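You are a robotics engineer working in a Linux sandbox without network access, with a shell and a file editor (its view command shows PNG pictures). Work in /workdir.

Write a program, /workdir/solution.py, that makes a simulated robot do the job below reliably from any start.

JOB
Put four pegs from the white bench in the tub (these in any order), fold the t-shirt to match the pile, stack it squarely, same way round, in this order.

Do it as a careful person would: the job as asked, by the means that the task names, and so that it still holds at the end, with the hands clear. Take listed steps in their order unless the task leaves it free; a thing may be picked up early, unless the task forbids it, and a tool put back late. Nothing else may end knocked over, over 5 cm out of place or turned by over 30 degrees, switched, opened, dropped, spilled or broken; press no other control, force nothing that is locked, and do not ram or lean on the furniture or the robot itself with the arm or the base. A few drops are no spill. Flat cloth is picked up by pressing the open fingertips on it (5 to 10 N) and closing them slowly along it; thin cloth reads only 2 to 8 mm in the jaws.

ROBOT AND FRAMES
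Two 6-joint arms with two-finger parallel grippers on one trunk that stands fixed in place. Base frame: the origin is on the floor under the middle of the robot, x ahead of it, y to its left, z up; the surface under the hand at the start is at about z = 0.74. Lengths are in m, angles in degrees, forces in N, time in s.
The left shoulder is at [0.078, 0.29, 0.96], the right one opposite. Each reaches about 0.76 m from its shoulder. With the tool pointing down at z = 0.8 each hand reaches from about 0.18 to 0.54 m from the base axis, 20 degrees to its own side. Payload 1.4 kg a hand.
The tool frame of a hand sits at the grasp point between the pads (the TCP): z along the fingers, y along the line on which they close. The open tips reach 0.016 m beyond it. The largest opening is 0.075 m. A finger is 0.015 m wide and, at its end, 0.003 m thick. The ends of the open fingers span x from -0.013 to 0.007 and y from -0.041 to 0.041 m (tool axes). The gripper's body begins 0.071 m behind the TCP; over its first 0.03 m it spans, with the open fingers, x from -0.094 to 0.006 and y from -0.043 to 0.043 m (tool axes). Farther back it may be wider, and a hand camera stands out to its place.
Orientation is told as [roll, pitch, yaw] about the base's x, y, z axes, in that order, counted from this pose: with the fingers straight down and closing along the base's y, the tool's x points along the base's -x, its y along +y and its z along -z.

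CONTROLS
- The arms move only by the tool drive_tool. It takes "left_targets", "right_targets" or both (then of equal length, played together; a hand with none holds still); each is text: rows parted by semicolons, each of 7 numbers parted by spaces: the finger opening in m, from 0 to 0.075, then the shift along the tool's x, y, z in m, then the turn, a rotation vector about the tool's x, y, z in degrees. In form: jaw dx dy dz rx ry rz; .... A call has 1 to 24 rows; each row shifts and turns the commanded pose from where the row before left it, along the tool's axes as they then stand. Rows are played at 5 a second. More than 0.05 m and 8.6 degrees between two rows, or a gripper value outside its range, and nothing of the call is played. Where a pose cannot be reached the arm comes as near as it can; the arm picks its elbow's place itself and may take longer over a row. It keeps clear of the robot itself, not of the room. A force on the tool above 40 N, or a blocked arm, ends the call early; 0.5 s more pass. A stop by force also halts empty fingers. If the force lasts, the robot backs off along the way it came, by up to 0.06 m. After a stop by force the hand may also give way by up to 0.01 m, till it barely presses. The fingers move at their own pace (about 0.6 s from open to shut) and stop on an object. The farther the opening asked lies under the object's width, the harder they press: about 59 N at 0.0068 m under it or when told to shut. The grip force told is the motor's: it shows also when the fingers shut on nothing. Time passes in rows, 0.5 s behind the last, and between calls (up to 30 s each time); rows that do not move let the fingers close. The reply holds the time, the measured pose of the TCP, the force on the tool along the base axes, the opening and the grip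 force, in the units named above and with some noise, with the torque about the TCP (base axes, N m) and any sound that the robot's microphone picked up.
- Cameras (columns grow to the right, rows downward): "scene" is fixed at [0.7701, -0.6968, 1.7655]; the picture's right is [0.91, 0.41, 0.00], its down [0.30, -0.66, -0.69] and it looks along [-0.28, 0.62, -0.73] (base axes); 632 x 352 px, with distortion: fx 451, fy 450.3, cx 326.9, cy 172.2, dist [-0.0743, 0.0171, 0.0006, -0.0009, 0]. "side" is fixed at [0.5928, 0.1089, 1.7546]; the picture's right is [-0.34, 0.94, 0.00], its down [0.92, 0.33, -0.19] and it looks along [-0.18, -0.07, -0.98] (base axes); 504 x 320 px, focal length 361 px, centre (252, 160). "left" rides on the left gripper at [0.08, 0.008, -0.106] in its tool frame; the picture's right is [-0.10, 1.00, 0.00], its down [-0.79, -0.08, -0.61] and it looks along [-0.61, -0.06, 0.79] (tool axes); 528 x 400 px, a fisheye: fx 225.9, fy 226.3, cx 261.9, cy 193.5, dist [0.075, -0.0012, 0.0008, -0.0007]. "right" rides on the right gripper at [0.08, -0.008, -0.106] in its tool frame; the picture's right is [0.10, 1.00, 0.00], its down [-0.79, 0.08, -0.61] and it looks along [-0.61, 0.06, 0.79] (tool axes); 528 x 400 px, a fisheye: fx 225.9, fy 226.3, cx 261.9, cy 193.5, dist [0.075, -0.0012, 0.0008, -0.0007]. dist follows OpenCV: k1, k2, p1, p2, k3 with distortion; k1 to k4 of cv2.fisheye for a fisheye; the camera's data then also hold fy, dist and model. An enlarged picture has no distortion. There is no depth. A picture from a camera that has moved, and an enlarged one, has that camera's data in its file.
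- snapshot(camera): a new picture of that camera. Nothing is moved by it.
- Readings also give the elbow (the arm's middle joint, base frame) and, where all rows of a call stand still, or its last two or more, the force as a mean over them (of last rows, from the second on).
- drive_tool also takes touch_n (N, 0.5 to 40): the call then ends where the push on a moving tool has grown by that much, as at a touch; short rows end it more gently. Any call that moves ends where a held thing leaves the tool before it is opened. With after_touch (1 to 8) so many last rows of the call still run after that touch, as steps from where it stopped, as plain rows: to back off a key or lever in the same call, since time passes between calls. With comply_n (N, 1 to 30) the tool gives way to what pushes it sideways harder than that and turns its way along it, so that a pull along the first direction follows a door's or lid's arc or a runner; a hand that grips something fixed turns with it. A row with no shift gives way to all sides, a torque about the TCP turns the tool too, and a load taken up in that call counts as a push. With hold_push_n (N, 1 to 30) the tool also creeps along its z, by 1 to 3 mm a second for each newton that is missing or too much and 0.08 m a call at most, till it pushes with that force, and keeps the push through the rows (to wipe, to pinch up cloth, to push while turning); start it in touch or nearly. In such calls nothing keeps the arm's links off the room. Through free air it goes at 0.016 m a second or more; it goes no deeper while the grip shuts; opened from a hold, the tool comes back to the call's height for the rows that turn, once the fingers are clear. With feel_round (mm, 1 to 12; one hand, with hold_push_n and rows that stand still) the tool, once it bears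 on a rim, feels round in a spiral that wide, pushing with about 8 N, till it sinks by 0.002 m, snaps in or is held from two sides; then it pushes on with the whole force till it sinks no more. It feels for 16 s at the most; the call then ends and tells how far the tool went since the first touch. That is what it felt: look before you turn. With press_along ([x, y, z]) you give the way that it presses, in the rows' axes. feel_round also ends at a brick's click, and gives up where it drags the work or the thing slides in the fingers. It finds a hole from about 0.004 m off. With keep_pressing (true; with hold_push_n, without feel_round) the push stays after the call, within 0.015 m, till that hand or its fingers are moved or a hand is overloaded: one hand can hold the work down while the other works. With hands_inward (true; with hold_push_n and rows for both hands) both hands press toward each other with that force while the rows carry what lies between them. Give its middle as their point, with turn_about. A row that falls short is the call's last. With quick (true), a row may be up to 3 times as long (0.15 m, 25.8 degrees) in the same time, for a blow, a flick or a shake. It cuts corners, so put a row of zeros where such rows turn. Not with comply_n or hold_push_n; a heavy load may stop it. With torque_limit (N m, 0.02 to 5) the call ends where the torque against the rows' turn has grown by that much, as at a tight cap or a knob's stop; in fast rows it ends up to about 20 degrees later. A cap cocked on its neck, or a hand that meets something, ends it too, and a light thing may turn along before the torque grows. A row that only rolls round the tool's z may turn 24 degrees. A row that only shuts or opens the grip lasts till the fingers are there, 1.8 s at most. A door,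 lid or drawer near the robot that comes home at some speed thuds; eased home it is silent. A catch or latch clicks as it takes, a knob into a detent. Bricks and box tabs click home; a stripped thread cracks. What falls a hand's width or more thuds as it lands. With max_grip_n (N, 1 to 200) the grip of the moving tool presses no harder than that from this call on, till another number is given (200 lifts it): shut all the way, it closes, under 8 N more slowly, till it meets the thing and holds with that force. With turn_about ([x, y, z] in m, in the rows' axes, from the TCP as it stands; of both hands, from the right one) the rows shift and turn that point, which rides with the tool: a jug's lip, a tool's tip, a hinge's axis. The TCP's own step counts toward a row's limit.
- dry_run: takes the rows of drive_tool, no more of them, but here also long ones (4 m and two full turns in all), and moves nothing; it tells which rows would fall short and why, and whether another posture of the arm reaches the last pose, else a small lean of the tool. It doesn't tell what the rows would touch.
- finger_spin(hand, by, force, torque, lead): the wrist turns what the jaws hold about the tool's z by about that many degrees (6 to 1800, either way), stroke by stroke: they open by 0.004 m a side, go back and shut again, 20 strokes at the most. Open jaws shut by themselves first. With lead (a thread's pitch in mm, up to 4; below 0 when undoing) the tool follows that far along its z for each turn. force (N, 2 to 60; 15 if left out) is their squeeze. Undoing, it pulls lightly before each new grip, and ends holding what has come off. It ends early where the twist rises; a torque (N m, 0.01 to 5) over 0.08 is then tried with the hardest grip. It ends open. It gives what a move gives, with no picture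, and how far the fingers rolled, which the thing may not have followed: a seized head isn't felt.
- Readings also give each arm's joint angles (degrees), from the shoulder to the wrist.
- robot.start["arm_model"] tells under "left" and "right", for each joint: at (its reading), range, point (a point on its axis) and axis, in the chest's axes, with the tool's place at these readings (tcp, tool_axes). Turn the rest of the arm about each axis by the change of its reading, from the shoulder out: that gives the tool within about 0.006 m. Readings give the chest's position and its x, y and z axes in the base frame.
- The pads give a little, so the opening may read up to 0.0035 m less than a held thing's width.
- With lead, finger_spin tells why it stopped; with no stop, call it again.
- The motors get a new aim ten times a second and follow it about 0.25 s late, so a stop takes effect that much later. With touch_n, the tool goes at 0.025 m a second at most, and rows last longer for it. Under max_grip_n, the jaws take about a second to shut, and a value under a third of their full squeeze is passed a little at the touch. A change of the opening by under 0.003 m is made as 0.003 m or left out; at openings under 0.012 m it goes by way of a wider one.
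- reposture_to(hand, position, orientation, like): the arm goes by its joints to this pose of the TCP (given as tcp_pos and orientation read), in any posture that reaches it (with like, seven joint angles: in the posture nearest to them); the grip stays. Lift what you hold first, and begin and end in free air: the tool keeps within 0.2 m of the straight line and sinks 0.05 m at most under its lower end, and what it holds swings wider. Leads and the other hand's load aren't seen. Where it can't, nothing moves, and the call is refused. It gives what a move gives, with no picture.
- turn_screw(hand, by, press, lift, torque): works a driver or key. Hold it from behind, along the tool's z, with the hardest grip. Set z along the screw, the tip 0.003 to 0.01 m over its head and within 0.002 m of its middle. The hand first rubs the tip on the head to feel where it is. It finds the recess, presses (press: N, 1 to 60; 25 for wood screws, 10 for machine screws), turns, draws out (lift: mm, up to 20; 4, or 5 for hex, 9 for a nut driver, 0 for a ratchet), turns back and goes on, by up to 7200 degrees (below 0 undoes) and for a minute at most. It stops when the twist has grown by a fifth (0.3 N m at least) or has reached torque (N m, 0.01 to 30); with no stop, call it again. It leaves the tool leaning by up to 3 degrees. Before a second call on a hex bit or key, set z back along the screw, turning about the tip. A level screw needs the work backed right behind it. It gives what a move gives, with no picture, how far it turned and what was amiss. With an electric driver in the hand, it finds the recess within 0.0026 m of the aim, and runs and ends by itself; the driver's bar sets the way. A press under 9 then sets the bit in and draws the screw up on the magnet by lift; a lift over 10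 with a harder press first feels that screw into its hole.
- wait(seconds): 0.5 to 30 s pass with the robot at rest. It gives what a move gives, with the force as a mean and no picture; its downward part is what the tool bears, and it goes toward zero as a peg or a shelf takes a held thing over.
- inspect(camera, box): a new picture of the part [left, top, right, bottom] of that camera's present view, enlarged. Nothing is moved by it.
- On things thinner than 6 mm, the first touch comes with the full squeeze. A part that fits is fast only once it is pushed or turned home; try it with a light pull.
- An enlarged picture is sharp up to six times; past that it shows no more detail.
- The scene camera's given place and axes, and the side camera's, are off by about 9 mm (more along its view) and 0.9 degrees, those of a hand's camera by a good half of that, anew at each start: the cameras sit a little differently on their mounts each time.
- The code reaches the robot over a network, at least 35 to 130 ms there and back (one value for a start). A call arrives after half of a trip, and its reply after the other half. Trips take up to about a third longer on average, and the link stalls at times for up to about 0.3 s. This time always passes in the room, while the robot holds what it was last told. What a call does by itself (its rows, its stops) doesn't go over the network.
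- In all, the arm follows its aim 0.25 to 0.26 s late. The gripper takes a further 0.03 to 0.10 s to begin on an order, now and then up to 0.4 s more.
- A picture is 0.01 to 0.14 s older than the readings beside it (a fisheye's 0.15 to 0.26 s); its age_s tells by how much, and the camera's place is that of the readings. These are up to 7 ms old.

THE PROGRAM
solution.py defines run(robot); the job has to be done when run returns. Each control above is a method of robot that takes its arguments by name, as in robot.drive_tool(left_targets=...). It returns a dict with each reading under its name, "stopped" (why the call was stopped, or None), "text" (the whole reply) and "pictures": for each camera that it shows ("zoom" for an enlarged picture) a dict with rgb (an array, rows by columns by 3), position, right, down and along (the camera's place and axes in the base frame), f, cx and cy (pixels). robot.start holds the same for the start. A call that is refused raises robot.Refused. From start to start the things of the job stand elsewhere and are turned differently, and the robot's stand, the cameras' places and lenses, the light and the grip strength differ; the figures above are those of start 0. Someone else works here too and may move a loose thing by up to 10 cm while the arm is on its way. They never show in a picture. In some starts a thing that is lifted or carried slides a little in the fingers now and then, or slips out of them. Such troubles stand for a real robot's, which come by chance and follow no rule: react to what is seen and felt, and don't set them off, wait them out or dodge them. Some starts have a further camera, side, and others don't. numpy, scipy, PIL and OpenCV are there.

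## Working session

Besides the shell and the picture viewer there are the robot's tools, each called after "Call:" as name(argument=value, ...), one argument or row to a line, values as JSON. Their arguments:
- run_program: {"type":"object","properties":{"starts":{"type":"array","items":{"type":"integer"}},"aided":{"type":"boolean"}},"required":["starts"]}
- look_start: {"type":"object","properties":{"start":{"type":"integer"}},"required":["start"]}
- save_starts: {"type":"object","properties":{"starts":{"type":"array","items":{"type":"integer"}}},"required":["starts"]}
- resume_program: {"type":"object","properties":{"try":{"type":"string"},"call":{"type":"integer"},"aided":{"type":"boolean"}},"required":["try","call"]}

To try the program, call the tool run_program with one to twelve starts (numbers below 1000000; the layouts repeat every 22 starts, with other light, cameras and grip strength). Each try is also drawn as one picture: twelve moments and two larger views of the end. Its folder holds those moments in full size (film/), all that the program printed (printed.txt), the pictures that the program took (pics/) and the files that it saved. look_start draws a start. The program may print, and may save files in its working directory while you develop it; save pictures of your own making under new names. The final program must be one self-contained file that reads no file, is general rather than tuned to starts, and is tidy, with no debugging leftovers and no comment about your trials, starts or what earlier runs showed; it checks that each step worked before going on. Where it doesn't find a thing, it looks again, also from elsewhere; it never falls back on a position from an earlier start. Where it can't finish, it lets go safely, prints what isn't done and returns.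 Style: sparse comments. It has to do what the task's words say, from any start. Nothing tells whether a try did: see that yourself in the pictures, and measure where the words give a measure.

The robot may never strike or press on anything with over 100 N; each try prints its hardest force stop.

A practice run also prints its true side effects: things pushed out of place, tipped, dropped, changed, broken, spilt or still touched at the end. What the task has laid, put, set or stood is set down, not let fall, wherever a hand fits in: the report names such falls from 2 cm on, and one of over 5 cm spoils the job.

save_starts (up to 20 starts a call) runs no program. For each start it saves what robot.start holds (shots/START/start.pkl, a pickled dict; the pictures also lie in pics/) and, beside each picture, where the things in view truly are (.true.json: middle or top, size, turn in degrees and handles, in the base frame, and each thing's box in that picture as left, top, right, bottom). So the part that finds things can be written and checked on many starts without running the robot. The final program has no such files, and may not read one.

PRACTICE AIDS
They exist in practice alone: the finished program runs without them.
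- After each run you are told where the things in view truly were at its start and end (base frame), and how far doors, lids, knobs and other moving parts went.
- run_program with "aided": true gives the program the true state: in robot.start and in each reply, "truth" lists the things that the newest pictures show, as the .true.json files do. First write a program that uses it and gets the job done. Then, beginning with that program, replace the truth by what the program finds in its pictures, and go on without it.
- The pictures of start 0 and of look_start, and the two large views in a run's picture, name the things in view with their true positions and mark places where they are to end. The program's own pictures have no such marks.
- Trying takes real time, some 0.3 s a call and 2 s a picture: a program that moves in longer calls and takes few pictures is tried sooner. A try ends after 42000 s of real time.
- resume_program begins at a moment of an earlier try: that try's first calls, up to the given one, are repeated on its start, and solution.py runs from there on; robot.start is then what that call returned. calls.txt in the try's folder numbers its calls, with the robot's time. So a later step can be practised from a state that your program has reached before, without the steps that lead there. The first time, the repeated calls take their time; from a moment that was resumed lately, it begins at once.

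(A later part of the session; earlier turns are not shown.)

```bash
cd /workdir; ls; ls runs | tail -30
```

```text
__pycache__
build.sh
dev.py
exp
fake.py
faketest.py
final.sh
mkres.py
mkwhich.py
mont.py
old
pc.py
pics
pv.py
runs
rv.py
shots
show.py
sim
solution.py
sq.py
src
start0
sv.py
tmp
v
027_start225
027_start227
027_start229
027_start232
027_start233
027_start234
027_start235
027_start237
027_start239
027_start241
028_start21
028_start229
028_start235
028_start239
028_start241
028_start25
028_start35
028_start43
029_start298
029_start299
029_start300
029_start301
029_start304
029_start307
029_start308
029_start312
029_start313
029_start315
029_start316
029_start318
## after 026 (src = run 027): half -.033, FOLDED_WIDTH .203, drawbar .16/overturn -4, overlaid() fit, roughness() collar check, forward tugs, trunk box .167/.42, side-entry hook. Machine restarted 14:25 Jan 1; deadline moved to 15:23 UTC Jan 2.
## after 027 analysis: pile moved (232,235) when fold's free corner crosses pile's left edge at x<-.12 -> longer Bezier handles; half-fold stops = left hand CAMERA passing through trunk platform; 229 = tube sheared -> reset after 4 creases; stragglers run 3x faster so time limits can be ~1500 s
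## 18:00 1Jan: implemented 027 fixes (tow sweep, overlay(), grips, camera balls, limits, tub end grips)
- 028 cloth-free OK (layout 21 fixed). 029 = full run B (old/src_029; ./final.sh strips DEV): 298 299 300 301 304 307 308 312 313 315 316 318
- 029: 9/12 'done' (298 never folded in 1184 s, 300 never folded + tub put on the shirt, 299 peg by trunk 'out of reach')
```

```bash
cd /workdir; wc -l src/*.py; cat runs/029_start299/log.txt | tail -60
```

```text
   184 src/a_kin.py
    58 src/b_cam.py
   375 src/c_body.py
   326 src/d_see.py
   198 src/e_bench.py
   197 src/f_pegs.py
   117 src/g_shape.py
   107 src/h_hold.py
   214 src/i_shirt.py
   235 src/j_stack.py
    81 src/k_job.py
  2092 total
[85 97s 164] peg left [0.172 0.21 ] [array([-0.   ,  0.002])]
[85 97s 164] hook [0.172 0.212] 0.004 0.0723 [-0.69   0.042 -0.723]
[86 101s 168]   > left hand out of reach, approached as far as the arm can: row 15 (row 15: the arm would meet the robot's body; short by 0.008 m and 0.0 degrees)
[86 101s 168] cut [['left', array([ 19.59 ,  42.548, 126.34 ,  53.726,  78.83 , -59.281]), array([-0.148,  0.38 ,  0.503, -1.266,  0.352,  1.433]), 17, [[1.3, 26.0, 117.6, 65.4, 71.7, 37.2], [3.5, 28.0, 116.4, 67.0, 73.5, 20.2], [5.8, 30.1, 115.3, 68.5, 75.3, 3.2], [8.0, 32.1, 114.1, 70.1, 77.1, -13.8], [10.2, 34.2, 112.9, 71.7, 78.9, -30.8], [12.4, 36.2, 111.8, 73.2, 80.6, -47.8], [13.9, 37.6, 111.0, 74.2, 81.8, -58.8], [14.4, 38.1, 110.7, 74.6, 82.2, -63.1], [15.0, 38.5, 115.2, 69.7, 81.9, -62.7], [15.6, 39.3, 119.4, 64.6, 81.4, -62.2], [16.3, 40.5, 123.3, 59.5, 81.0, -61.8], [17.0, 42.2, 126.8, 54.2, 80.5, -61.2], [18.7, 42.3, 126.9, 53.8, 79.3, -59.9], [20.4, 42.5, 126.9, 53.4, 78.1, -58.6], [22.2, 42.6, 126.9, 53.0, 77.0, -57.3], [23.9, 42.8, 126.8, 52.6, 75.8, -56.0], [25.6, 42.9, 126.7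, 52.2, 74.7, -54.7]]]]
[86 101s 168] FAIL a movement was stopped (out of reach)
[93 106s 177] seen [['tub', array([0.481, 0.258]), 16], ['pile', array([ 0.44 , -0.525]), -23]] 0.8734
[93 106s 177] pegs [[array([0.169, 0.206]), 79], [array([0.445, 0.103]), 27]]
[93 106s 177] STEP Pegs.store_one loose
[95 110s 180] peg left [0.445 0.103] [array([0.008, 0.003])]
[97 111s 182] peg left [0.445 0.103] [array([0.008, 0.003])]
[98 115s 186] gripped 0.0087 [0.454 0.103 0.746] 0.0142 [ 1.5 -0.3  0.7]
[100 118s 190] tub moved? 0.0
[101 120s 193] lowered [0.478 0.273 0.77 ] [0.001 0.001 0.003] 0.0142 [ 2.1 -0.3 -0.2]
[107 124s 200] seen [['tub', array([0.48 , 0.257]), 16], ['pile', array([ 0.44 , -0.525]), -23]] 0.8694
[107 124s 200] pegs [[array([0.169, 0.206]), 79]]
[107 124s 200] STEP Pegs.store_one loose
[107 124s 200] FAIL a peg is out of reach
[111 124s 204] seen [['tub', array([0.48 , 0.257]), 16], ['pile', array([ 0.44 , -0.525]), -23]] 0.8726
[111 124s 204] pegs [[array([0.169, 0.206]), 79]]
[111 124s 204] STEP Pegs.store_one loose
[111 124s 204] FAIL a peg is out of reach
[115 124s 207] seen [['tub', array([0.48 , 0.258]), 16], ['pile', array([ 0.44 , -0.525]), -23]] 0.8725
[115 124s 207] pegs [[array([0.17 , 0.207]), 79]]
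[115 124s 207] STEP Pegs.store_one loose
[115 124s 208] FAIL a peg is out of reach
[119 124s 211] seen [['tub', array([0.481, 0.257]), 17], ['pile', array([ 0.44 , -0.525]), -23]] 0.8755
[119 124s 211] pegs [[array([0.169, 0.206]), 79]]
[119 124s 211] STEP Pegs.store_one loose
[119 124s 211] FAIL a peg is out of reach
[123 124s 215] seen [['tub', array([0.48 , 0.257]), 16], ['pile', array([ 0.44 , -0.525]), -23]] 0.8729
[123 124s 215] pegs [[array([0.169, 0.206]), 79]]
[123 124s 215] STEP Pegs.store_one loose
[123 124s 215] FAIL a peg is out of reach
[127 124s 218] seen [['tub', array([0.48 , 0.257]), 15], ['pile', array([ 0.44 , -0.525]), -23]] 0.873
[127 124s 218] pegs [[array([0.169, 0.206]), 79]]
[127 124s 218] STEP Pegs.store_one loose
[127 124s 219] FAIL a peg is out of reach
[131 124s 222] seen [['tub', array([0.481, 0.257]), 17], ['pile', array([ 0.44 , -0.525]), -23]] 0.873
[131 124s 222] pegs [[array([0.169, 0.206]), 79]]
[131 124s 222] STEP Pegs.store_one loose
[131 124s 222] FAIL a peg is out of reach
[135 124s 226] seen [['tub', array([0.48 , 0.257]), 16], ['pile', array([ 0.44 , -0.525]), -23]] 0.8737
[135 124s 226] pegs [[array([0.169, 0.206]), 79]]
[135 124s 226] STEP Pegs.store_one loose
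[135 124s 226] FAIL a peg is out of reach
[139 124s 229] seen [['tub', array([0.48 , 0.257]), 15], ['pile', array([ 0.44 , -0.525]), -23]] 0.8735
[139 124s 229] pegs [[array([0.169, 0.206]), 79]]
[139 124s 229] STEP Pegs.store_one loose
[139 124s 230] FAIL a peg is out of reach
[143 124s 233] seen [['tub', array([0.481, 0.257]), 17], ['pile', array([ 0.44 , -0.525]), -23]] 0.8737
[143 124s 233] pegs [[array([0.169, 0.206]), 79]]
[143 124s 233] STEP Pegs.store_one loose
[143 124s 233] FAIL a peg is out of reach
[147 124s 236] seen [['tub', array([0.48 , 0.257]), 17], ['pile', array([ 0.44 , -0.525]), -23]] 0.8722
[147 124s 237] pegs [[array([0.169, 0.206]), 79]]
[147 124s 237] STEP Pegs.store_one loose
[147 124s 237] FAIL a peg is out of reach
[151 124s 240] seen [['tub', array([0.48 , 0.258]), 14], ['pile', array([ 0.44 , -0.525]), -23]] 0.873
[151 124s 240] pegs [[array([0.169, 0.206]), 79]]
[151 124s 240] END only 3 pegs are known to be in the tub; the t-shirt is not neatly folded; the t-shirt does not lie squarely on the pile 0 
```

```bash
cd /workdir; cat src/c_body.py src/f_pegs.py
```

```text
# ---------------------------------------------------------------- motion

# How firmly a hand's yaw, lean and sideways tilt are held to the wish, per degree.
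LOOSE = (0.004, 0.008, 0.008)
LEVEL = (0.03, 0.02, 0.6)
SQUARE = (0.1, 0.02, 0.3)
SUPPLE = (0.04, 0.025, 0.025)
STIFF = (0.2, 0.1, 0.1)
RIGID = (0.6, 0.6, 0.6)
PARK = np.array([26.0, -32, 66, 83, 70, 83])
TRUNK_HALF = np.array([0.167, 0.42])
TRUNK_HEIGHTS = (0.82, 0.86)

# A place for the fingertips, with the yaw and slant wished there and the tie to the station before.
Station = namedtuple("Station", "tip yaw firm tie slant", defaults=(LOOSE, SUPPLE, (0, 0)))
Plan = namedtuple("Plan", "cost poses")
Row = namedtuple("Row", "pos axes jaw press", defaults=(0,))


def tool_axes(angles):
    yaw, lean, tilt = np.moveaxis(np.asarray(angles, float), -1, 0)
    return turn(UP * yaw[..., None]) @ turn(np.stack([tilt, -lean, 0 * yaw], -1)) @ DOWNWARD


def tip_of(pose):
    return pose[0] + TIP * pose[1][:, 2]


def yaw_of(pose):
    return heading(pose[1][:, 1]) - 90


def apart(a, b):
    """For each ball of a, its gap to the nearest ball of b."""
    p, q = a[..., :3], np.swapaxes(b[..., :3], -1, -2)
    squares = (p * p).sum(-1)[..., None] + (q * q).sum(-2)[..., None, :] - 2 * p @ q
    return (np.sqrt(np.maximum(squares, 0)) - b[..., None, :, 3]).min(-1) - a[..., 3]


def strain_of(slack, softness):
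    """Grows smoothly as a limit is neared."""
    excess = (2 - slack) / softness
    return 0.6 * (np.log1p(np.exp(np.clip(excess, -12, 12))) + np.maximum(excess - 12, 0))


def off_box(balls, frame, half, low, high):
    """The gap between each ball and an upright box."""
    x, y, z, radius = np.moveaxis(balls, -1, 0)
    (c, s), dx, dy = frame.axes[0], x - frame.origin[0], y - frame.origin[1]
    off = np.array([abs(c * dx + s * dy) - half[0], abs(c * dy - s * dx) - half[1], np.maximum(low - z, z - high)])
    return np.sqrt((np.maximum(off, 0) ** 2).sum(0)) + np.minimum(off.max(0), 0) - radius


def off_trunk(balls, arm):
    """The gap between each ball of an arm and the trunk, its post, or the arm's own shoulder."""
    middle, numbers = Frame((0, 0), 0), np.arange(balls.shape[-2])
    shoulder = off_box(balls, Frame(arm.base, 0), (0.05, 0.06), TRUNK_HEIGHTS[1], 1.0)
    # The camera is kept out from under the trunk too, as it would pass through it on the way there.
    low = np.where(np.isin(numbers, CAMERA_BALLS), BENCH, TRUNK_HEIGHTS[0])
    return np.min([off_box(balls, middle, TRUNK_HALF, low, TRUNK_HEIGHTS[1]), off_box(balls, middle, (0.04, 0.04), 0.9, 2.0),
                   np.where(numbers > 9, shoulder, 1)], 0)


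class Room:
    """What the arms have to keep clear of: the bench, the wall on the left, and upright boxes."""

    def __init__(self):
        self.wall, self.boxes = 0.47, {}

    def clearance(self, balls):
        _, y, z, radius = np.moveaxis(balls, -1, 0)
        pressed_in = np.maximum(BENCH - (z - radius)[..., -2:].min(-1, keepdims=True), 0)
        return np.min([z + pressed_in - BENCH - radius, self.wall - y - radius,
                       *(off_box(balls, *box) for box in self.boxes.values())], 0)


class Body:
    """The two arms: where they truly are, and how they can get to other places."""

    def __init__(self, robot):
        self.robot = robot
        self.now = robot.start
        self.room = Room()
        chest = np.array(self.now["chest position"], float)
        self.arm, self.model = ({h: Arm(h, self.now["arm_model"][h], chest) for h in HANDS} for _ in range(2))
        self.order = {h: self.reading(h) for h in HANDS}
        self.row = {h: Row(*self.pose(h), OPEN) for h in HANDS}
        self.aim = {h: self.joints(h) for h in HANDS}
        self.picked_at = dict(self.row)
        self.unsure, self.caution, self.urge = set(), 0.0, 0.0

    def reading(self, hand):
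        angles = self.now[hand + "_orientation"]
        return (np.array(self.now[hand + "_tcp_pos"], float),
                Rotation.from_euler("xyz", angles, degrees=True).as_matrix() @ DOWNWARD)

    def joints(self, hand):
        return self.model[hand].solve(*self.reading(hand))[0]

    def pose(self, hand):
        return self.arm[hand].forward(self.joints(hand))

    def tip(self, hand):
        return tip_of(self.pose(hand))

    def width(self, hand):
        return self.now[hand + "_gripper_width"]

    def force(self, hand):
        return np.array(self.now[hand + "_contact_force"], float)

    def call(self, control, **arguments):
        try:
            self.now = {**self.now, **getattr(self.robot, control)(**arguments)}
        except self.robot.Refused as refusal:
            raise Failure("the robot refused a call (%s)" % refusal) from refusal

    def gaps(self, joints, jaws):
        """For each arm named, the room that its balls leave to the other arm, the trunk and the things around."""
        balls = {h: self.arm[h].balls(joints[h] if h in joints else PARK, jaws[h]) for h in HANDS}
        return {h: (apart(balls[h], balls[OTHER[h]]) - self.caution, off_trunk(balls[h], self.arm[h]) - self.caution,
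                    self.room.clearance(balls[h])) for h in joints}

    def slack(self, hands, tips, angles, jaw):
        """How far these poses are from every limit; one unit is a degree or 2 mm."""
        axes = tool_axes(angles)
        solved = {h: self.arm[h].solve(tips[:, i] - TIP * axes[..., i, :, 2], axes[..., i, :, :])
                  for i, h in enumerate(hands)}
        parts = [room - 3 for _, room in solved.values()]
        for other, trunk, around in self.gaps({h: q for h, (q, _) in solved.items()}, dict.fromkeys(HANDS, jaw)).values():
            parts += [(other[..., :-4] - 0.016) * 500, (trunk - 0.002) * 500, (around[..., :-4] - 0.005) * 500]
        return np.concatenate(parts, -1)

    def first_guesses(self, hand, stations, flips):
        """Wished and trial angles of one hand, for each way round that it may be turned."""
        arm, tips = self.arm[hand], np.array([s.tip for s in stations])
        out, leans = arm.bearing(tips), np.arange(5.0, 110, 5)[:, None]
        for flip in flips:
            yaw = np.array([s.yaw for s in stations], float)
            off = wrap((yaw - out).mean() + flip)
            yaw += off - (yaw - out).mean()
            if abs(off) < 125 or len(flips) == 1:
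                start = out + np.clip(yaw - out, -100, 100)
                trial = np.dstack([start + 0 * leans, leans[..., None] * way(out - start)])
                axes = tool_axes(trial)
                room = arm.solve(tips - TIP * axes[..., 2], axes)[1].min(-1)
                slants = [Frame((0, 0), angle).local(s.slant) for angle, s in zip(yaw, stations)]
                yield np.c_[yaw, slants], trial[np.minimum(room, 7).argmax(0), np.arange(len(yaw))]

    def plan(self, paths, jaw=0.05, flips=(0, 180)):
        """Poses through the stations of each hand, the other being parked; None if there are none."""
        hands = list(paths)
        tips, firm, tie = (np.stack([[s[k] for s in paths[h]] for h in hands], 1).astype(float) for k in (0, 2, 3))
        if max(norm(tips[:, i, :2] - self.arm[h].base).max() for i, h in enumerate(hands)) > 0.76:
            return None
        guesses = list(itertools.product(*(self.first_guesses(h, paths[h], flips) for h in hands)))
        count, size = len(tips), 3 * len(hands)
        wish, x = np.array(guesses).transpose(2, 0, 3, 1, 4).reshape(2, -1, count * size)
        steps = tie.reshape(-1, 1)[size:] * (np.eye(count * size)[size:] - np.eye(count * size)[:-size])
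        spring = np.diag(firm.ravel() ** 2) + steps.T @ steps
        nudges = np.vstack([np.zeros(size), 0.1 * np.eye(size)]).reshape(-1, 1, 1, len(hands), 3)
        best, lowest = None, np.full(len(x), np.inf)
        for stride in np.geomspace(22, 1.5, 20):
            slack = self.slack(hands, tips, x.reshape(-1, count, len(hands), 3) + nudges, jaw)
            strain = strain_of(slack, max(stride / 4, 1))
            pull = (x - wish) @ spring
            cost = (pull * (x - wish)).sum(1) + (strain_of(slack[0], 1) ** 2).sum((1, 2))
            for k in np.flatnonzero(slack[0].min((1, 2)) > -0.5):
                if best is None or cost[k] < best[0]:
                    best = cost[k], x[k].copy()
            slope = (strain[1:] - strain[0]).transpose(1, 2, 0, 3) / 0.1
            matrix = np.tile(spring + 2e-4 * np.eye(count * size), (len(x), 1, 1))
            for k in range(count):
                part = slice(k * size, (k + 1) * size)
                matrix[:, part, part] += slope[:, k] @ np.swapaxes(slope[:, k], 1, 2)
            step = np.linalg.solve(matrix, (pull + apply(slope, strain[0]).reshape(len(x), -1))[..., None])[..., 0]
            x = x - step * np.minimum(1, stride / (abs(step).max(1, keepdims=True) + 1e-9))
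            lowest = np.minimum(lowest, cost)
            going = (abs(step).max(1) > 0.7) & ((stride > 10) | (lowest < 3 * (best[0] if best else 100) + 5))
            x, wish, lowest = x[going], wish[going], lowest[going]
            if not len(x):
                break
        if best is None or best[0] > 150:
            return None
        axes = tool_axes(best[1].reshape(count, -1, 3))
        return Plan(best[0], {h: list(zip(tips[:, i] - TIP * axes[:, i, :, 2], axes[:, i]))
                              for i, h in enumerate(hands)})

    def drive(self, rows, **options):
        """One call with rows for one hand or both; tells whether all of them ran."""
        order, last, aim = dict(self.order), dict(self.row), dict(self.aim)
        for hand, path in rows.items():
            arm, text = self.arm[hand], []
            aims = arm.solve(np.array([row.pos for row in path]), np.array([row.axes for row in path]))[0]
            aims = np.clip(aims, arm.range[:, 0] + 1, arm.range[:, 1] - 1)
            leads = [row.press * arm.pressing(q) if row.press else 0 * q for row, q in zip(path, aims)]
            for pos, axes, row in zip(*self.model[hand].forward(aims + leads), path):
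                last_pos, last_axes = order[hand]
                shift, spin = last_axes.T @ (pos - last_pos), turn_of(last_axes.T @ axes)
                if norm(shift) > 0.0499 or norm(spin) > 8.55:
                    options["quick"] = True
                if last[hand].jaw and not row.jaw:
                    self.picked_at[hand] = row
                order[hand], last[hand] = (pos, axes), row
                text.append(" ".join("%.5f" % v for v in (row.jaw, *shift, *spin)))
            aim[hand] = aims[-1]
            _S[hand] = aims  #DEV
            options[hand + "_targets"] = "; ".join(text)
        self.call("drive_tool", **options)
        self.order, self.row, self.aim = order, last, aim
        short = "out of reach" in self.now["text"]
        if short:
            self.unsure |= set(rows)
        if "would meet" in self.now["text"] or "near the" in (self.now["stopped"] or ""):
            self.caution = min(self.caution + 0.003, 0.009)
        if self.now["stopped"] or short:
            log("cut", [(h, self.joints(h), self.arm[h].bias, len(_S[h]), _S[h].round(1).tolist()) for h in rows])  #DEV
            for hand in rows:
                self.stand(hand, self.reading(hand))
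            return False
        return True

    def stand(self, hand, pose):
        self.order[hand], self.aim[hand] = pose, self.model[hand].solve(*pose)[0]
        shut = self.now[hand + "_grasp_force"] > 10 and self.width(hand) < 0.025
        self.row[hand] = self.row[hand]._replace(jaw=0 if shut else np.clip(self.width(hand), 0.004, OPEN), press=0)

    def let_go(self):
        """Sets down whatever the hands hold, opens them and draws them clear."""
        holding = [h for h in HANDS if not self.row[h].jaw and self.width(h) > 0.0008]
        if any(self.pose(h)[0][2] > self.picked_at[h].pos[2] + 0.095 for h in holding):
            middle = len(holding) > 1 and self.plan({h: [Station([0.4, 0.11 * SIGN[h], BENCH + 0.05], 0)] for h in HANDS})
            back = Plan(0, {h: [(self.picked_at[h].pos + 0.05 * UP, self.picked_at[h].axes)] for h in holding})
            with contextlib.suppress(Failure):
                Move(self).begin(middle or back).attempt()
        move = Move(self).press(holding, 0)
        move.follow({h: [(at(move.last(h).pos, self.picked_at[h].pos[2] + 0.004), move.last(h).axes)] for h in holding}) \
            .attempt(touch_n=12)
        low = [h for h in HANDS if self.tip(h)[2] < BENCH + 0.12 or not self.row[h].jaw]
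        move = Move(self).press(low, 0).grip(low, 0.03).pause(2)
        move.follow({h: [(pos + [np.clip(0.4 - pos[0], -0.02, 0.03), 0, 0.08], axes)]
                     for h in low for pos, axes, _, _ in [move.last(h)]}, 0.2).attempt(max_grip_n=200)

    def park(self):
        """Takes both hands up and back, where they hide nothing and see the whole bench."""
        for _ in range(3):
            with contextlib.suppress(Failure):
                if Move(self).park().attempt():
                    break
        else:
            self.unsure = set(HANDS)
        for hand in sorted(self.unsure):
            pos, axes = self.model[hand].forward(PARK)
            angles = Rotation.from_matrix(axes @ DOWNWARD).as_euler("xyz", degrees=True)
            with contextlib.suppress(Failure):
                self.call("reposture_to", hand=hand, position=pos.tolist(), orientation=angles.tolist(),
                          like=np.insert(PARK, 2, 0).tolist())
                self.stand(hand, self.reading(hand) if self.now["stopped"] else (pos, axes))
                self.unsure.remove(hand)


class Move:
    """Collects the rows of a movement of one hand or both, and plays them."""

    def __init__(self, body):
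        self.body = body
        self.rows = {h: [Row(*body.arm[h].forward(body.aim[h]), *body.row[h][2:])] for h in HANDS}
        self.moving = set()

    def last(self, hand):
        return self.rows[hand][-1]

    def add(self, rows):
        self.moving |= set(rows)
        count = max(map(len, rows.values()), default=0)
        for hand in HANDS:
            self.rows[hand] += rows.get(hand, [self.last(hand)] * count)
        return self

    def follow(self, paths, speed=0.25, jaw=None):
        """Straight lines through the poses of each hand, kept in step; the fingers go to an opening meanwhile."""
        if not paths:
            return self
        first = {h: self.last(h) for h in paths}
        pos, axes = ({h: np.array([p[k] for p in [first[h], *path]]) for h, path in paths.items()} for k in (0, 1))
        spins = {h: turn_of(np.swapaxes(a[:-1], 1, 2) @ a[1:]) for h, a in axes.items()}
        opening = {h: 0 if jaw is None else jaw - first[h].jaw for h in paths}
        effort = np.max([np.maximum(np.maximum(norm(np.diff(pos[h], axis=0)), abs(opening[h]) / 2) * 5 / speed,
                                    norm(spins[h]) / min(8 + 40 * speed, 24)) for h in paths], 0)
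        done = np.r_[0, np.cumsum(effort + 1e-9)]
        shares = np.linspace(0, 1, max(int(done[-1] + 0.97), 1) + 1)[1:]
< truncated lines 293-328 >
...s) - 1)
            for h, goal in goals.items():
                done = np.clip((share - np.maximum(SIGN[h] * stagger, 0)) / (1 - abs(stagger)), 0, 1)
                bulge = dice.normal([-0.2, -0.5, 0, -0.2, 0, 0], [0.6, 0.4, 0.6, 0.6, 0.4, 0.4], (len(sizes), 1, 6))
                ways[h] = first[h] + (goal - first[h]) * done + bulge * sizes[:, None, None] * np.sin(np.pi * done)
                ways[h] = np.clip(ways[h], body.arm[h].range[:, 0] + [1, 1, 8, 1, 1, 1], body.arm[h].range[:, 1] - 1)
            gaps = body.gaps(ways, jaws)
            ahead = [body.arm[h].outreach(ways[h])[..., None] - 0.03 for h in goals]
            gaps = np.concatenate([gap for h in goals for gap in gaps[h]] + ahead, -1)
            grown = 0.1 * np.maximum(share - abs(stagger), 0)
            need = np.minimum(np.minimum(gaps[:, :1] + grown, gaps[:, -1:] + grown[:, ::-1]), 0.035)
            spare = np.minimum((gaps - need).min((1, 2)) + 0.012, 0)
            if spare.max() > best[0]:
                best = spare.max(), {h: ways[h][spare.argmax()] for h in goals}
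            if best[0] >= 0:
                break
        if sizes[0] > 10: log("swing", best[0])  #DEV
        if best[0] < -0.02:
            raise Failure("there is no clear way for the arm")
        effort = 1e-9
        for h, q in best[1].items():
            pos, axes = body.arm[h].forward(q)
            spins = turn_of(np.swapaxes(axes[:-1], 1, 2) @ axes[1:])
            room = norm(np.maximum(abs(pos[1:]) - [*TRUNK_HALF, TRUNK_HEIGHTS[1]], 0))
            stride = np.interp(room - 5 * body.caution, [0.08, 0.18], [0.04, 0.12])
            effort = np.maximum(effort, np.max([norm(np.diff(pos, axis=0)) / stride, norm(spins) / 22,
                                                abs(np.diff(q, axis=0)).max(1) / 20], 0))
        done = np.r_[0, np.cumsum(effort)]
        pace = np.r_[0.6, np.ones(max(int(np.ceil(done[-1] - 1.5)), 0)), 0.65, 0.25]
        marks = np.cumsum(pace) * done[-1] / pace.sum()
        return self.add({h: [Row(*pose, jaws[h]) for pose in zip(*body.arm[h].forward(
            np.array([np.interp(marks, done, column) for column in q.T]).T))] for h, q in best[1].items()})

    def begin(self, plan, jaw=None, station=0):
        """Swings to a station of a plan, and parks the hand that has no part in it."""
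        return self.swing({h: self.body.arm[h].solve(*plan.poses[h][station])[0] if h in plan.poses else PARK
                           for h in HANDS}, {h: jaw for h in plan.poses if jaw is not None})

    def park(self):
        return self.swing(dict.fromkeys(HANDS, PARK), {h: 0.015 for h in HANDS if self.last(h).jaw}).pause(1)

    def attempt(self, **options):
        count = len(self.rows["left"]) - 1
        return not count or all(self.body.drive({h: [self.rows[h][k] for k in part] for h in self.moving}, **options)
                                for part in np.array_split(np.arange(1, count + 1), -(-count // 24)))

    def play(self, **options):
        if not self.attempt(**options):
            raise Failure("a movement was stopped (%s)" % (self.body.now["stopped"] or "out of reach"))
# ---------------------------------------------------------------- pegs and tub

TUB_SIDING = np.array([0.48, 0.38])


def cheapest(plans):
    return min(filter(None, plans), key=lambda plan: plan.cost, default=None)


def priced(plan, extra, limit=np.inf):
    return plan._replace(cost=plan.cost + extra) if plan and plan.cost < limit else None


class Pegs:
    """Puts pegs in the tub, and shifts the tub when it is too far off or in the way."""

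    def __init__(self, bench):
        self.bench, self.body = bench, bench.body
        self.stored = self.turns = 0
        self.tub_home = self.tub_yaw = None
        self.doubted = False

    def mind_heap(self):
        if self.bench.shirt is not None:
            box, size = box_of(self.bench.grid.xy[self.bench.shirt])
            self.body.room.boxes["shirt"] = box, np.maximum(size / 2 - 0.035, 0.01), BENCH, BENCH + 0.065

    def transfer(self, hand, peg, spot=None):
        """The best plan for picking a peg up and setting it down level, in the tub or else on a spot of the bench."""
        out, plans = self.body.arm[hand].bearing, []
        if spot is None:
            (place, height), grips, limit = self.next_berth(), [0], 4
        else:
            place, height = Frame(spot, peg.yaw + out(spot) - out(peg.origin)), BENCH + 0.006
            grips, limit = [0, -0.015, 0.015, -0.027, 0.027], 25
        for grip, flip in itertools.product(grips, (0, 180)):
            here, there = peg.world([grip, 0]), Frame(place.origin, place.yaw + flip).world([grip, 0])
            twist = wrap(place.yaw + flip - peg.yaw - out(there) + out(here))
            yaw = peg.yaw + out(there) - out(here) + twist
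            away = np.array([max(TRUNK_HALF[0] + 0.085 - here[0], 0), 0])
            path = [Station(at(here + away, BENCH + 0.1), peg.yaw),
                    Station(at(here + away / 8, BENCH + 0.03), peg.yaw, LOOSE, STIFF),
                    Station(at(here, BENCH + 0.004), peg.yaw, (0.14, 0.02, 0.17), RIGID),
                    Station(at(there, BENCH + 0.14), yaw, LOOSE, (0, 0.2, 0.2)),
                    Station(at(there, BENCH + 0.07), yaw, LOOSE, RIGID), Station(at(there, height), yaw, SUPPLE, RIGID)]
            if abs(twist) < 125:
                plans.append(priced(self.body.plan({hand: path}, 0.045), 200 * abs(grip), limit))
        return cheapest(plans)

    def next_berth(self):
        """The pegs lie along the tub, two on its floor and the further ones on these."""
        tub, upper = self.bench.tub, self.stored > 1
        return Frame(tub.origin + 0.015 * (-1) ** self.stored * way(wrap(tub.yaw - 20, 180) + 110), tub.yaw), \
            BENCH + (0.027 if upper else 0.014)

    def relay(self):
        """A spot for a peg that cannot go into the tub at one go."""
        return self.bench.free_spot((0.45, 0.12), 0.085, self.bench.pegs)

    def store_one(self):
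        bench, arms = self.bench, self.body.arm
        self.mind_heap()
        if norm(bench.tub.origin - arms["left"].base) > 0.545:
            return self.set_tub_aside()
        self.turns += 1
        peg = bench.pegs[self.turns % len(bench.pegs)]
        hands = sorted(HANDS, key=lambda h: abs(norm(peg.origin - arms[h].base) - 0.35))
        for spot, hand in itertools.product((None, self.relay()), hands):
            if self.transfer(hand, peg, spot):
                return self.move_peg(hand, peg, spot)
        return self.hook(hands[0], peg)

    def sight_peg(self, hand, peg):
        """The peg as the hand above it sees it; a sighting off its known place has to be confirmed."""
        bench, last = self.bench, peg
        for _ in range(3):
            seen = [mark.frame for mark in bench.eyes.look(hand).marks(["peg"])]
            seen = [f for f in seen if norm(f.origin - peg.origin) < 0.12 and norm(f.origin - bench.tub.origin) > 0.06
                    and all(norm(f.origin - other.origin) > 0.02 for other in bench.pegs if other is not peg)]
            log("peg", hand, peg.origin, [f.origin - peg.origin for f in seen])  #DEV
            before, last = last, min(seen, key=lambda f: norm(f.origin - peg.origin), default=peg)
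            if norm(last.origin - before.origin) < 0.008:
                break
            self.body.call("wait", seconds=0.5)
        return last

    def move_peg(self, hand, peg, spot):
        body, plan = self.body, self.transfer(hand, peg, spot)
        Move(body).begin(plan, 0.045).pause(4).play(max_grip_n=200)
        peg = self.sight_peg(hand, peg)
        spot = spot if self.transfer(hand, peg, spot) else self.relay()
        plan = self.transfer(hand, peg, spot)
        if not plan:
            return self.hook(hand, peg)
        Move(body).begin(plan).take(plan, 1, speed=0.17).take(plan, 2, speed=0.05).pause(2).grip([hand], 0, 4).play()
        log("gripped", plan.cost, body.tip(hand), body.width(hand), body.force(hand))  #DEV
        if not 0.008 < body.width(hand) < 0.03:
            raise Failure("the fingers missed the peg")
        Move(body).take(plan, 0).begin(plan, station=3).pause(3).play()
        if spot is None and self.bench.tub_has_moved(hand):
            self.bench.survey()
            if not (self.bench.tub and (plan := self.transfer(hand, peg))):
                raise Failure("the tub has moved out of reach")
            Move(body).begin(plan, station=3).pause(2).play()
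        lowered = Move(body).take(plan, 4, speed=0.15).take(plan, 5, speed=0.06).attempt()
        log("lowered", body.tip(hand), body.tip(hand) - tip_of(plan.poses[hand][5]), body.width(hand), body.force(hand))  #DEV
        if not lowered or body.width(hand) < 0.006 or body.pose(hand)[0][2] > plan.poses[hand][5][0][2] + 0.013:
            Move(body).take(plan, 4, speed=0.12).take(plan, 3).play()
            raise Failure("the peg did not get down to its place")
        Move(body).grip([hand], body.width(hand) + 0.012).pause(2).take(plan, 4, speed=0.12).take(plan, 3).play()
        self.stored += spot is None

    def hook(self, hand, peg):
        """Sets the shut fingertips behind a peg that is too far off or too near the trunk to grip, and draws it away."""
        arm = self.body.arm[hand]
        far_off = norm(peg.origin - arm.base) > 0.45
        out, firm, spins = (arm.bearing(peg.origin), SUPPLE, (-25, 0, 25)) if far_off else (180, LOOSE, (0, 60, 120))
        along, across = peg.axes * np.where(peg.axes @ way(out) < 0, -1, 1)[:, None]
        pull, slant = -unit(across + 1.5 * way(out)), (0, 0) if far_off else (-40, 0)
        for back, behind in ((0.004, 0.028), (0.014, 0.024), (0.024, 0.022), (0.03, 0.016)):
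            spot = peg.origin - back * along + behind * across
            entry = spot if far_off else spot - (0.062 - back) * along + 0.012 * pull
            tips = at([entry + (0.03 if far_off else 0.06) * pull, entry, spot, spot + 0.085 * pull, spot + 0.075 * pull],
                      BENCH + np.array([0.07, 0.03 if far_off else 0.008, 0.001, 0.001, 0.08]))
            paths = ([Station(tip, out + spin, firm, STIFF, slant) for tip in tips] for spin in spins)
            plan = cheapest(priced(self.body.plan({hand: path}, 0.004), 0, 45) for path in paths)
            if plan:
                log("hook", peg.origin, back, plan.cost, plan.poses[hand][2][1][:, 2])  #DEV
                return Move(self.body).begin(plan, 0.004).take(plan, 1, speed=0.12).take(plan, 2, speed=0.04).pause(1) \
                    .take(plan, 3, speed=0.05).pause(1).take(plan, 4).play()
        raise Failure("a peg is out of reach")

    def tub_in_the_way(self):
        return self.bench.tub.world(corners_of(TUB_HALF - 0.008))[:, 1].min() < 0.315

    def set_tub_aside(self):
        self.mind_heap()
        self.body.room.boxes.pop("tub", None)
        spot = self.bench.free_spot(TUB_SIDING, 0.12 if self.bench.pegs else 0.085, self.bench.pegs, (1, 3))
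        halfway = self.bench.free_spot((0.5, 0.2), 0.12, self.bench.pegs)
        yaws = [yaw for yaw in range(0, 360, 90) if abs(wrap(yaw - (self.tub_home or self.bench.tub).yaw)) < 92]
        self.move_tub([Frame(spot, yaw) for yaw in yaws if yaw % 180 == 0], [Frame(spot, yaw) for yaw in yaws if yaw % 180],
                      [Frame(halfway, yaw) for yaw in yaws])

    def tub_is_home(self):
        tub, home = self.bench.tub, self.tub_home
        return not home or tub and norm(tub.origin - home.origin) < 0.036 and abs(wrap(tub.yaw - home.yaw, 90)) < 20

    def return_tub(self):
        home = self.tub_home
        inward, turned = unit(self.body.arm["left"].base - home.origin), wrap(self.tub_yaw - home.yaw)
        self.move_tub([home],
                      *([Frame(home.origin + short * inward, home.yaw + spin) for spin in (0, -10, 10)] for short in (0.014, 0.027)),
                      *([Frame(home.origin + 0.15 * inward, home.yaw + spin)] for spin in (0, turned / 2)))

    def tub_routes(self, tub, goals, grips):
        """Plans, each with its goal, for carrying the tub by one of its walls."""
        lift = 0.03 if self.bench.pegs else 0.013
        for goal, side, along in itertools.product(goals, range(4), grips):
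            wall = Frame((0, 0), 90 * side).world([TUB_HALF[side % 2] - 0.003, along])
            spin, yaw = wrap(goal.yaw - tub.yaw), tub.yaw + 90 * side + 90
            path = []
            for share, up in ((0, 0.09), (0, 0.036), (0, 0), (0, lift), (0.5, lift), (1, lift), (1, -0.002), (1, 0.08)):
                frame = Frame(tub.origin + share * (goal.origin - tub.origin), tub.yaw + share * spin)
                path.append(Station(at(frame.world(wall), TUB_RIM - 0.021 + up), yaw + share * spin,
                                    LOOSE if up else (0.4, 0.04, 0.6), RIGID if 1 < len(path) < 7 else STIFF))
            plan = abs(spin) < 100 and priced(self.body.plan({"left": path}, 0.04), 150 * abs(along) + abs(spin) / 30, 40)
            if plan:
                yield plan, goal

    def move_tub(self, *choices):
        """Carries the tub to a goal of the first choice that the arm can serve."""
        body, tub, hand = self.body, self.bench.tub, "left"
        if self.tub_home:
            tub = Frame(tub.origin, self.tub_yaw + wrap(tub.yaw - self.tub_yaw, 90))
        body.room.boxes.pop("tub", None)
        # At the end of the arm's reach, the open fingers still straddle a wall if they stop a little short of it.
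        short = Frame(tub.origin + 0.013 * unit(body.arm[hand].base - tub.origin), tub.yaw)
        options = itertools.product((tub, short), choices, ((0, -0.022, 0.022), (-0.034, 0.034)))
        routes = next(filter(None, (list(self.tub_routes(*option)) for option in options)), None)
        body.room.boxes["tub"] = tub, TUB_HALF, BENCH, TUB_RIM
        if not routes:
            raise Failure("the tub cannot be reached")
        plan, goal = min(routes, key=lambda route: route[0].cost)
        log("tub plan", plan.cost, goal.origin, goal.yaw, plan.poses[hand][2][1][:, 2])  #DEV
        Move(body).begin(plan, 0.04).pause(2).play()
        self.doubted = not self.doubted and self.bench.tub_has_moved(hand)
        if self.doubted:
            raise Failure("the tub has moved")
        Move(body).take(plan, 1, speed=0.15).take(plan, 2, speed=0.05).pause(1).grip([hand], 0, 4).pause(2).play(max_grip_n=30)
        log("tub gripped", body.tip(hand), body.width(hand), body.force(hand))  #DEV
        if body.width(hand) < 0.001:
            raise Failure("the fingers missed the tub's wall")
        self.tub_home, self.tub_yaw = self.tub_home or tub, tub.yaw + wrap(goal.yaw - tub.yaw) / 2
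        Move(body).take(plan, 3, speed=0.06).take(plan, 4, 5, speed=0.13).pause(1).take(plan, 6, speed=0.04).pause(1).play()
        self.tub_yaw = goal.yaw
        Move(body).grip([hand], 0.025).pause(2).take(plan, 7, speed=0.12).play(max_grip_n=200)
```

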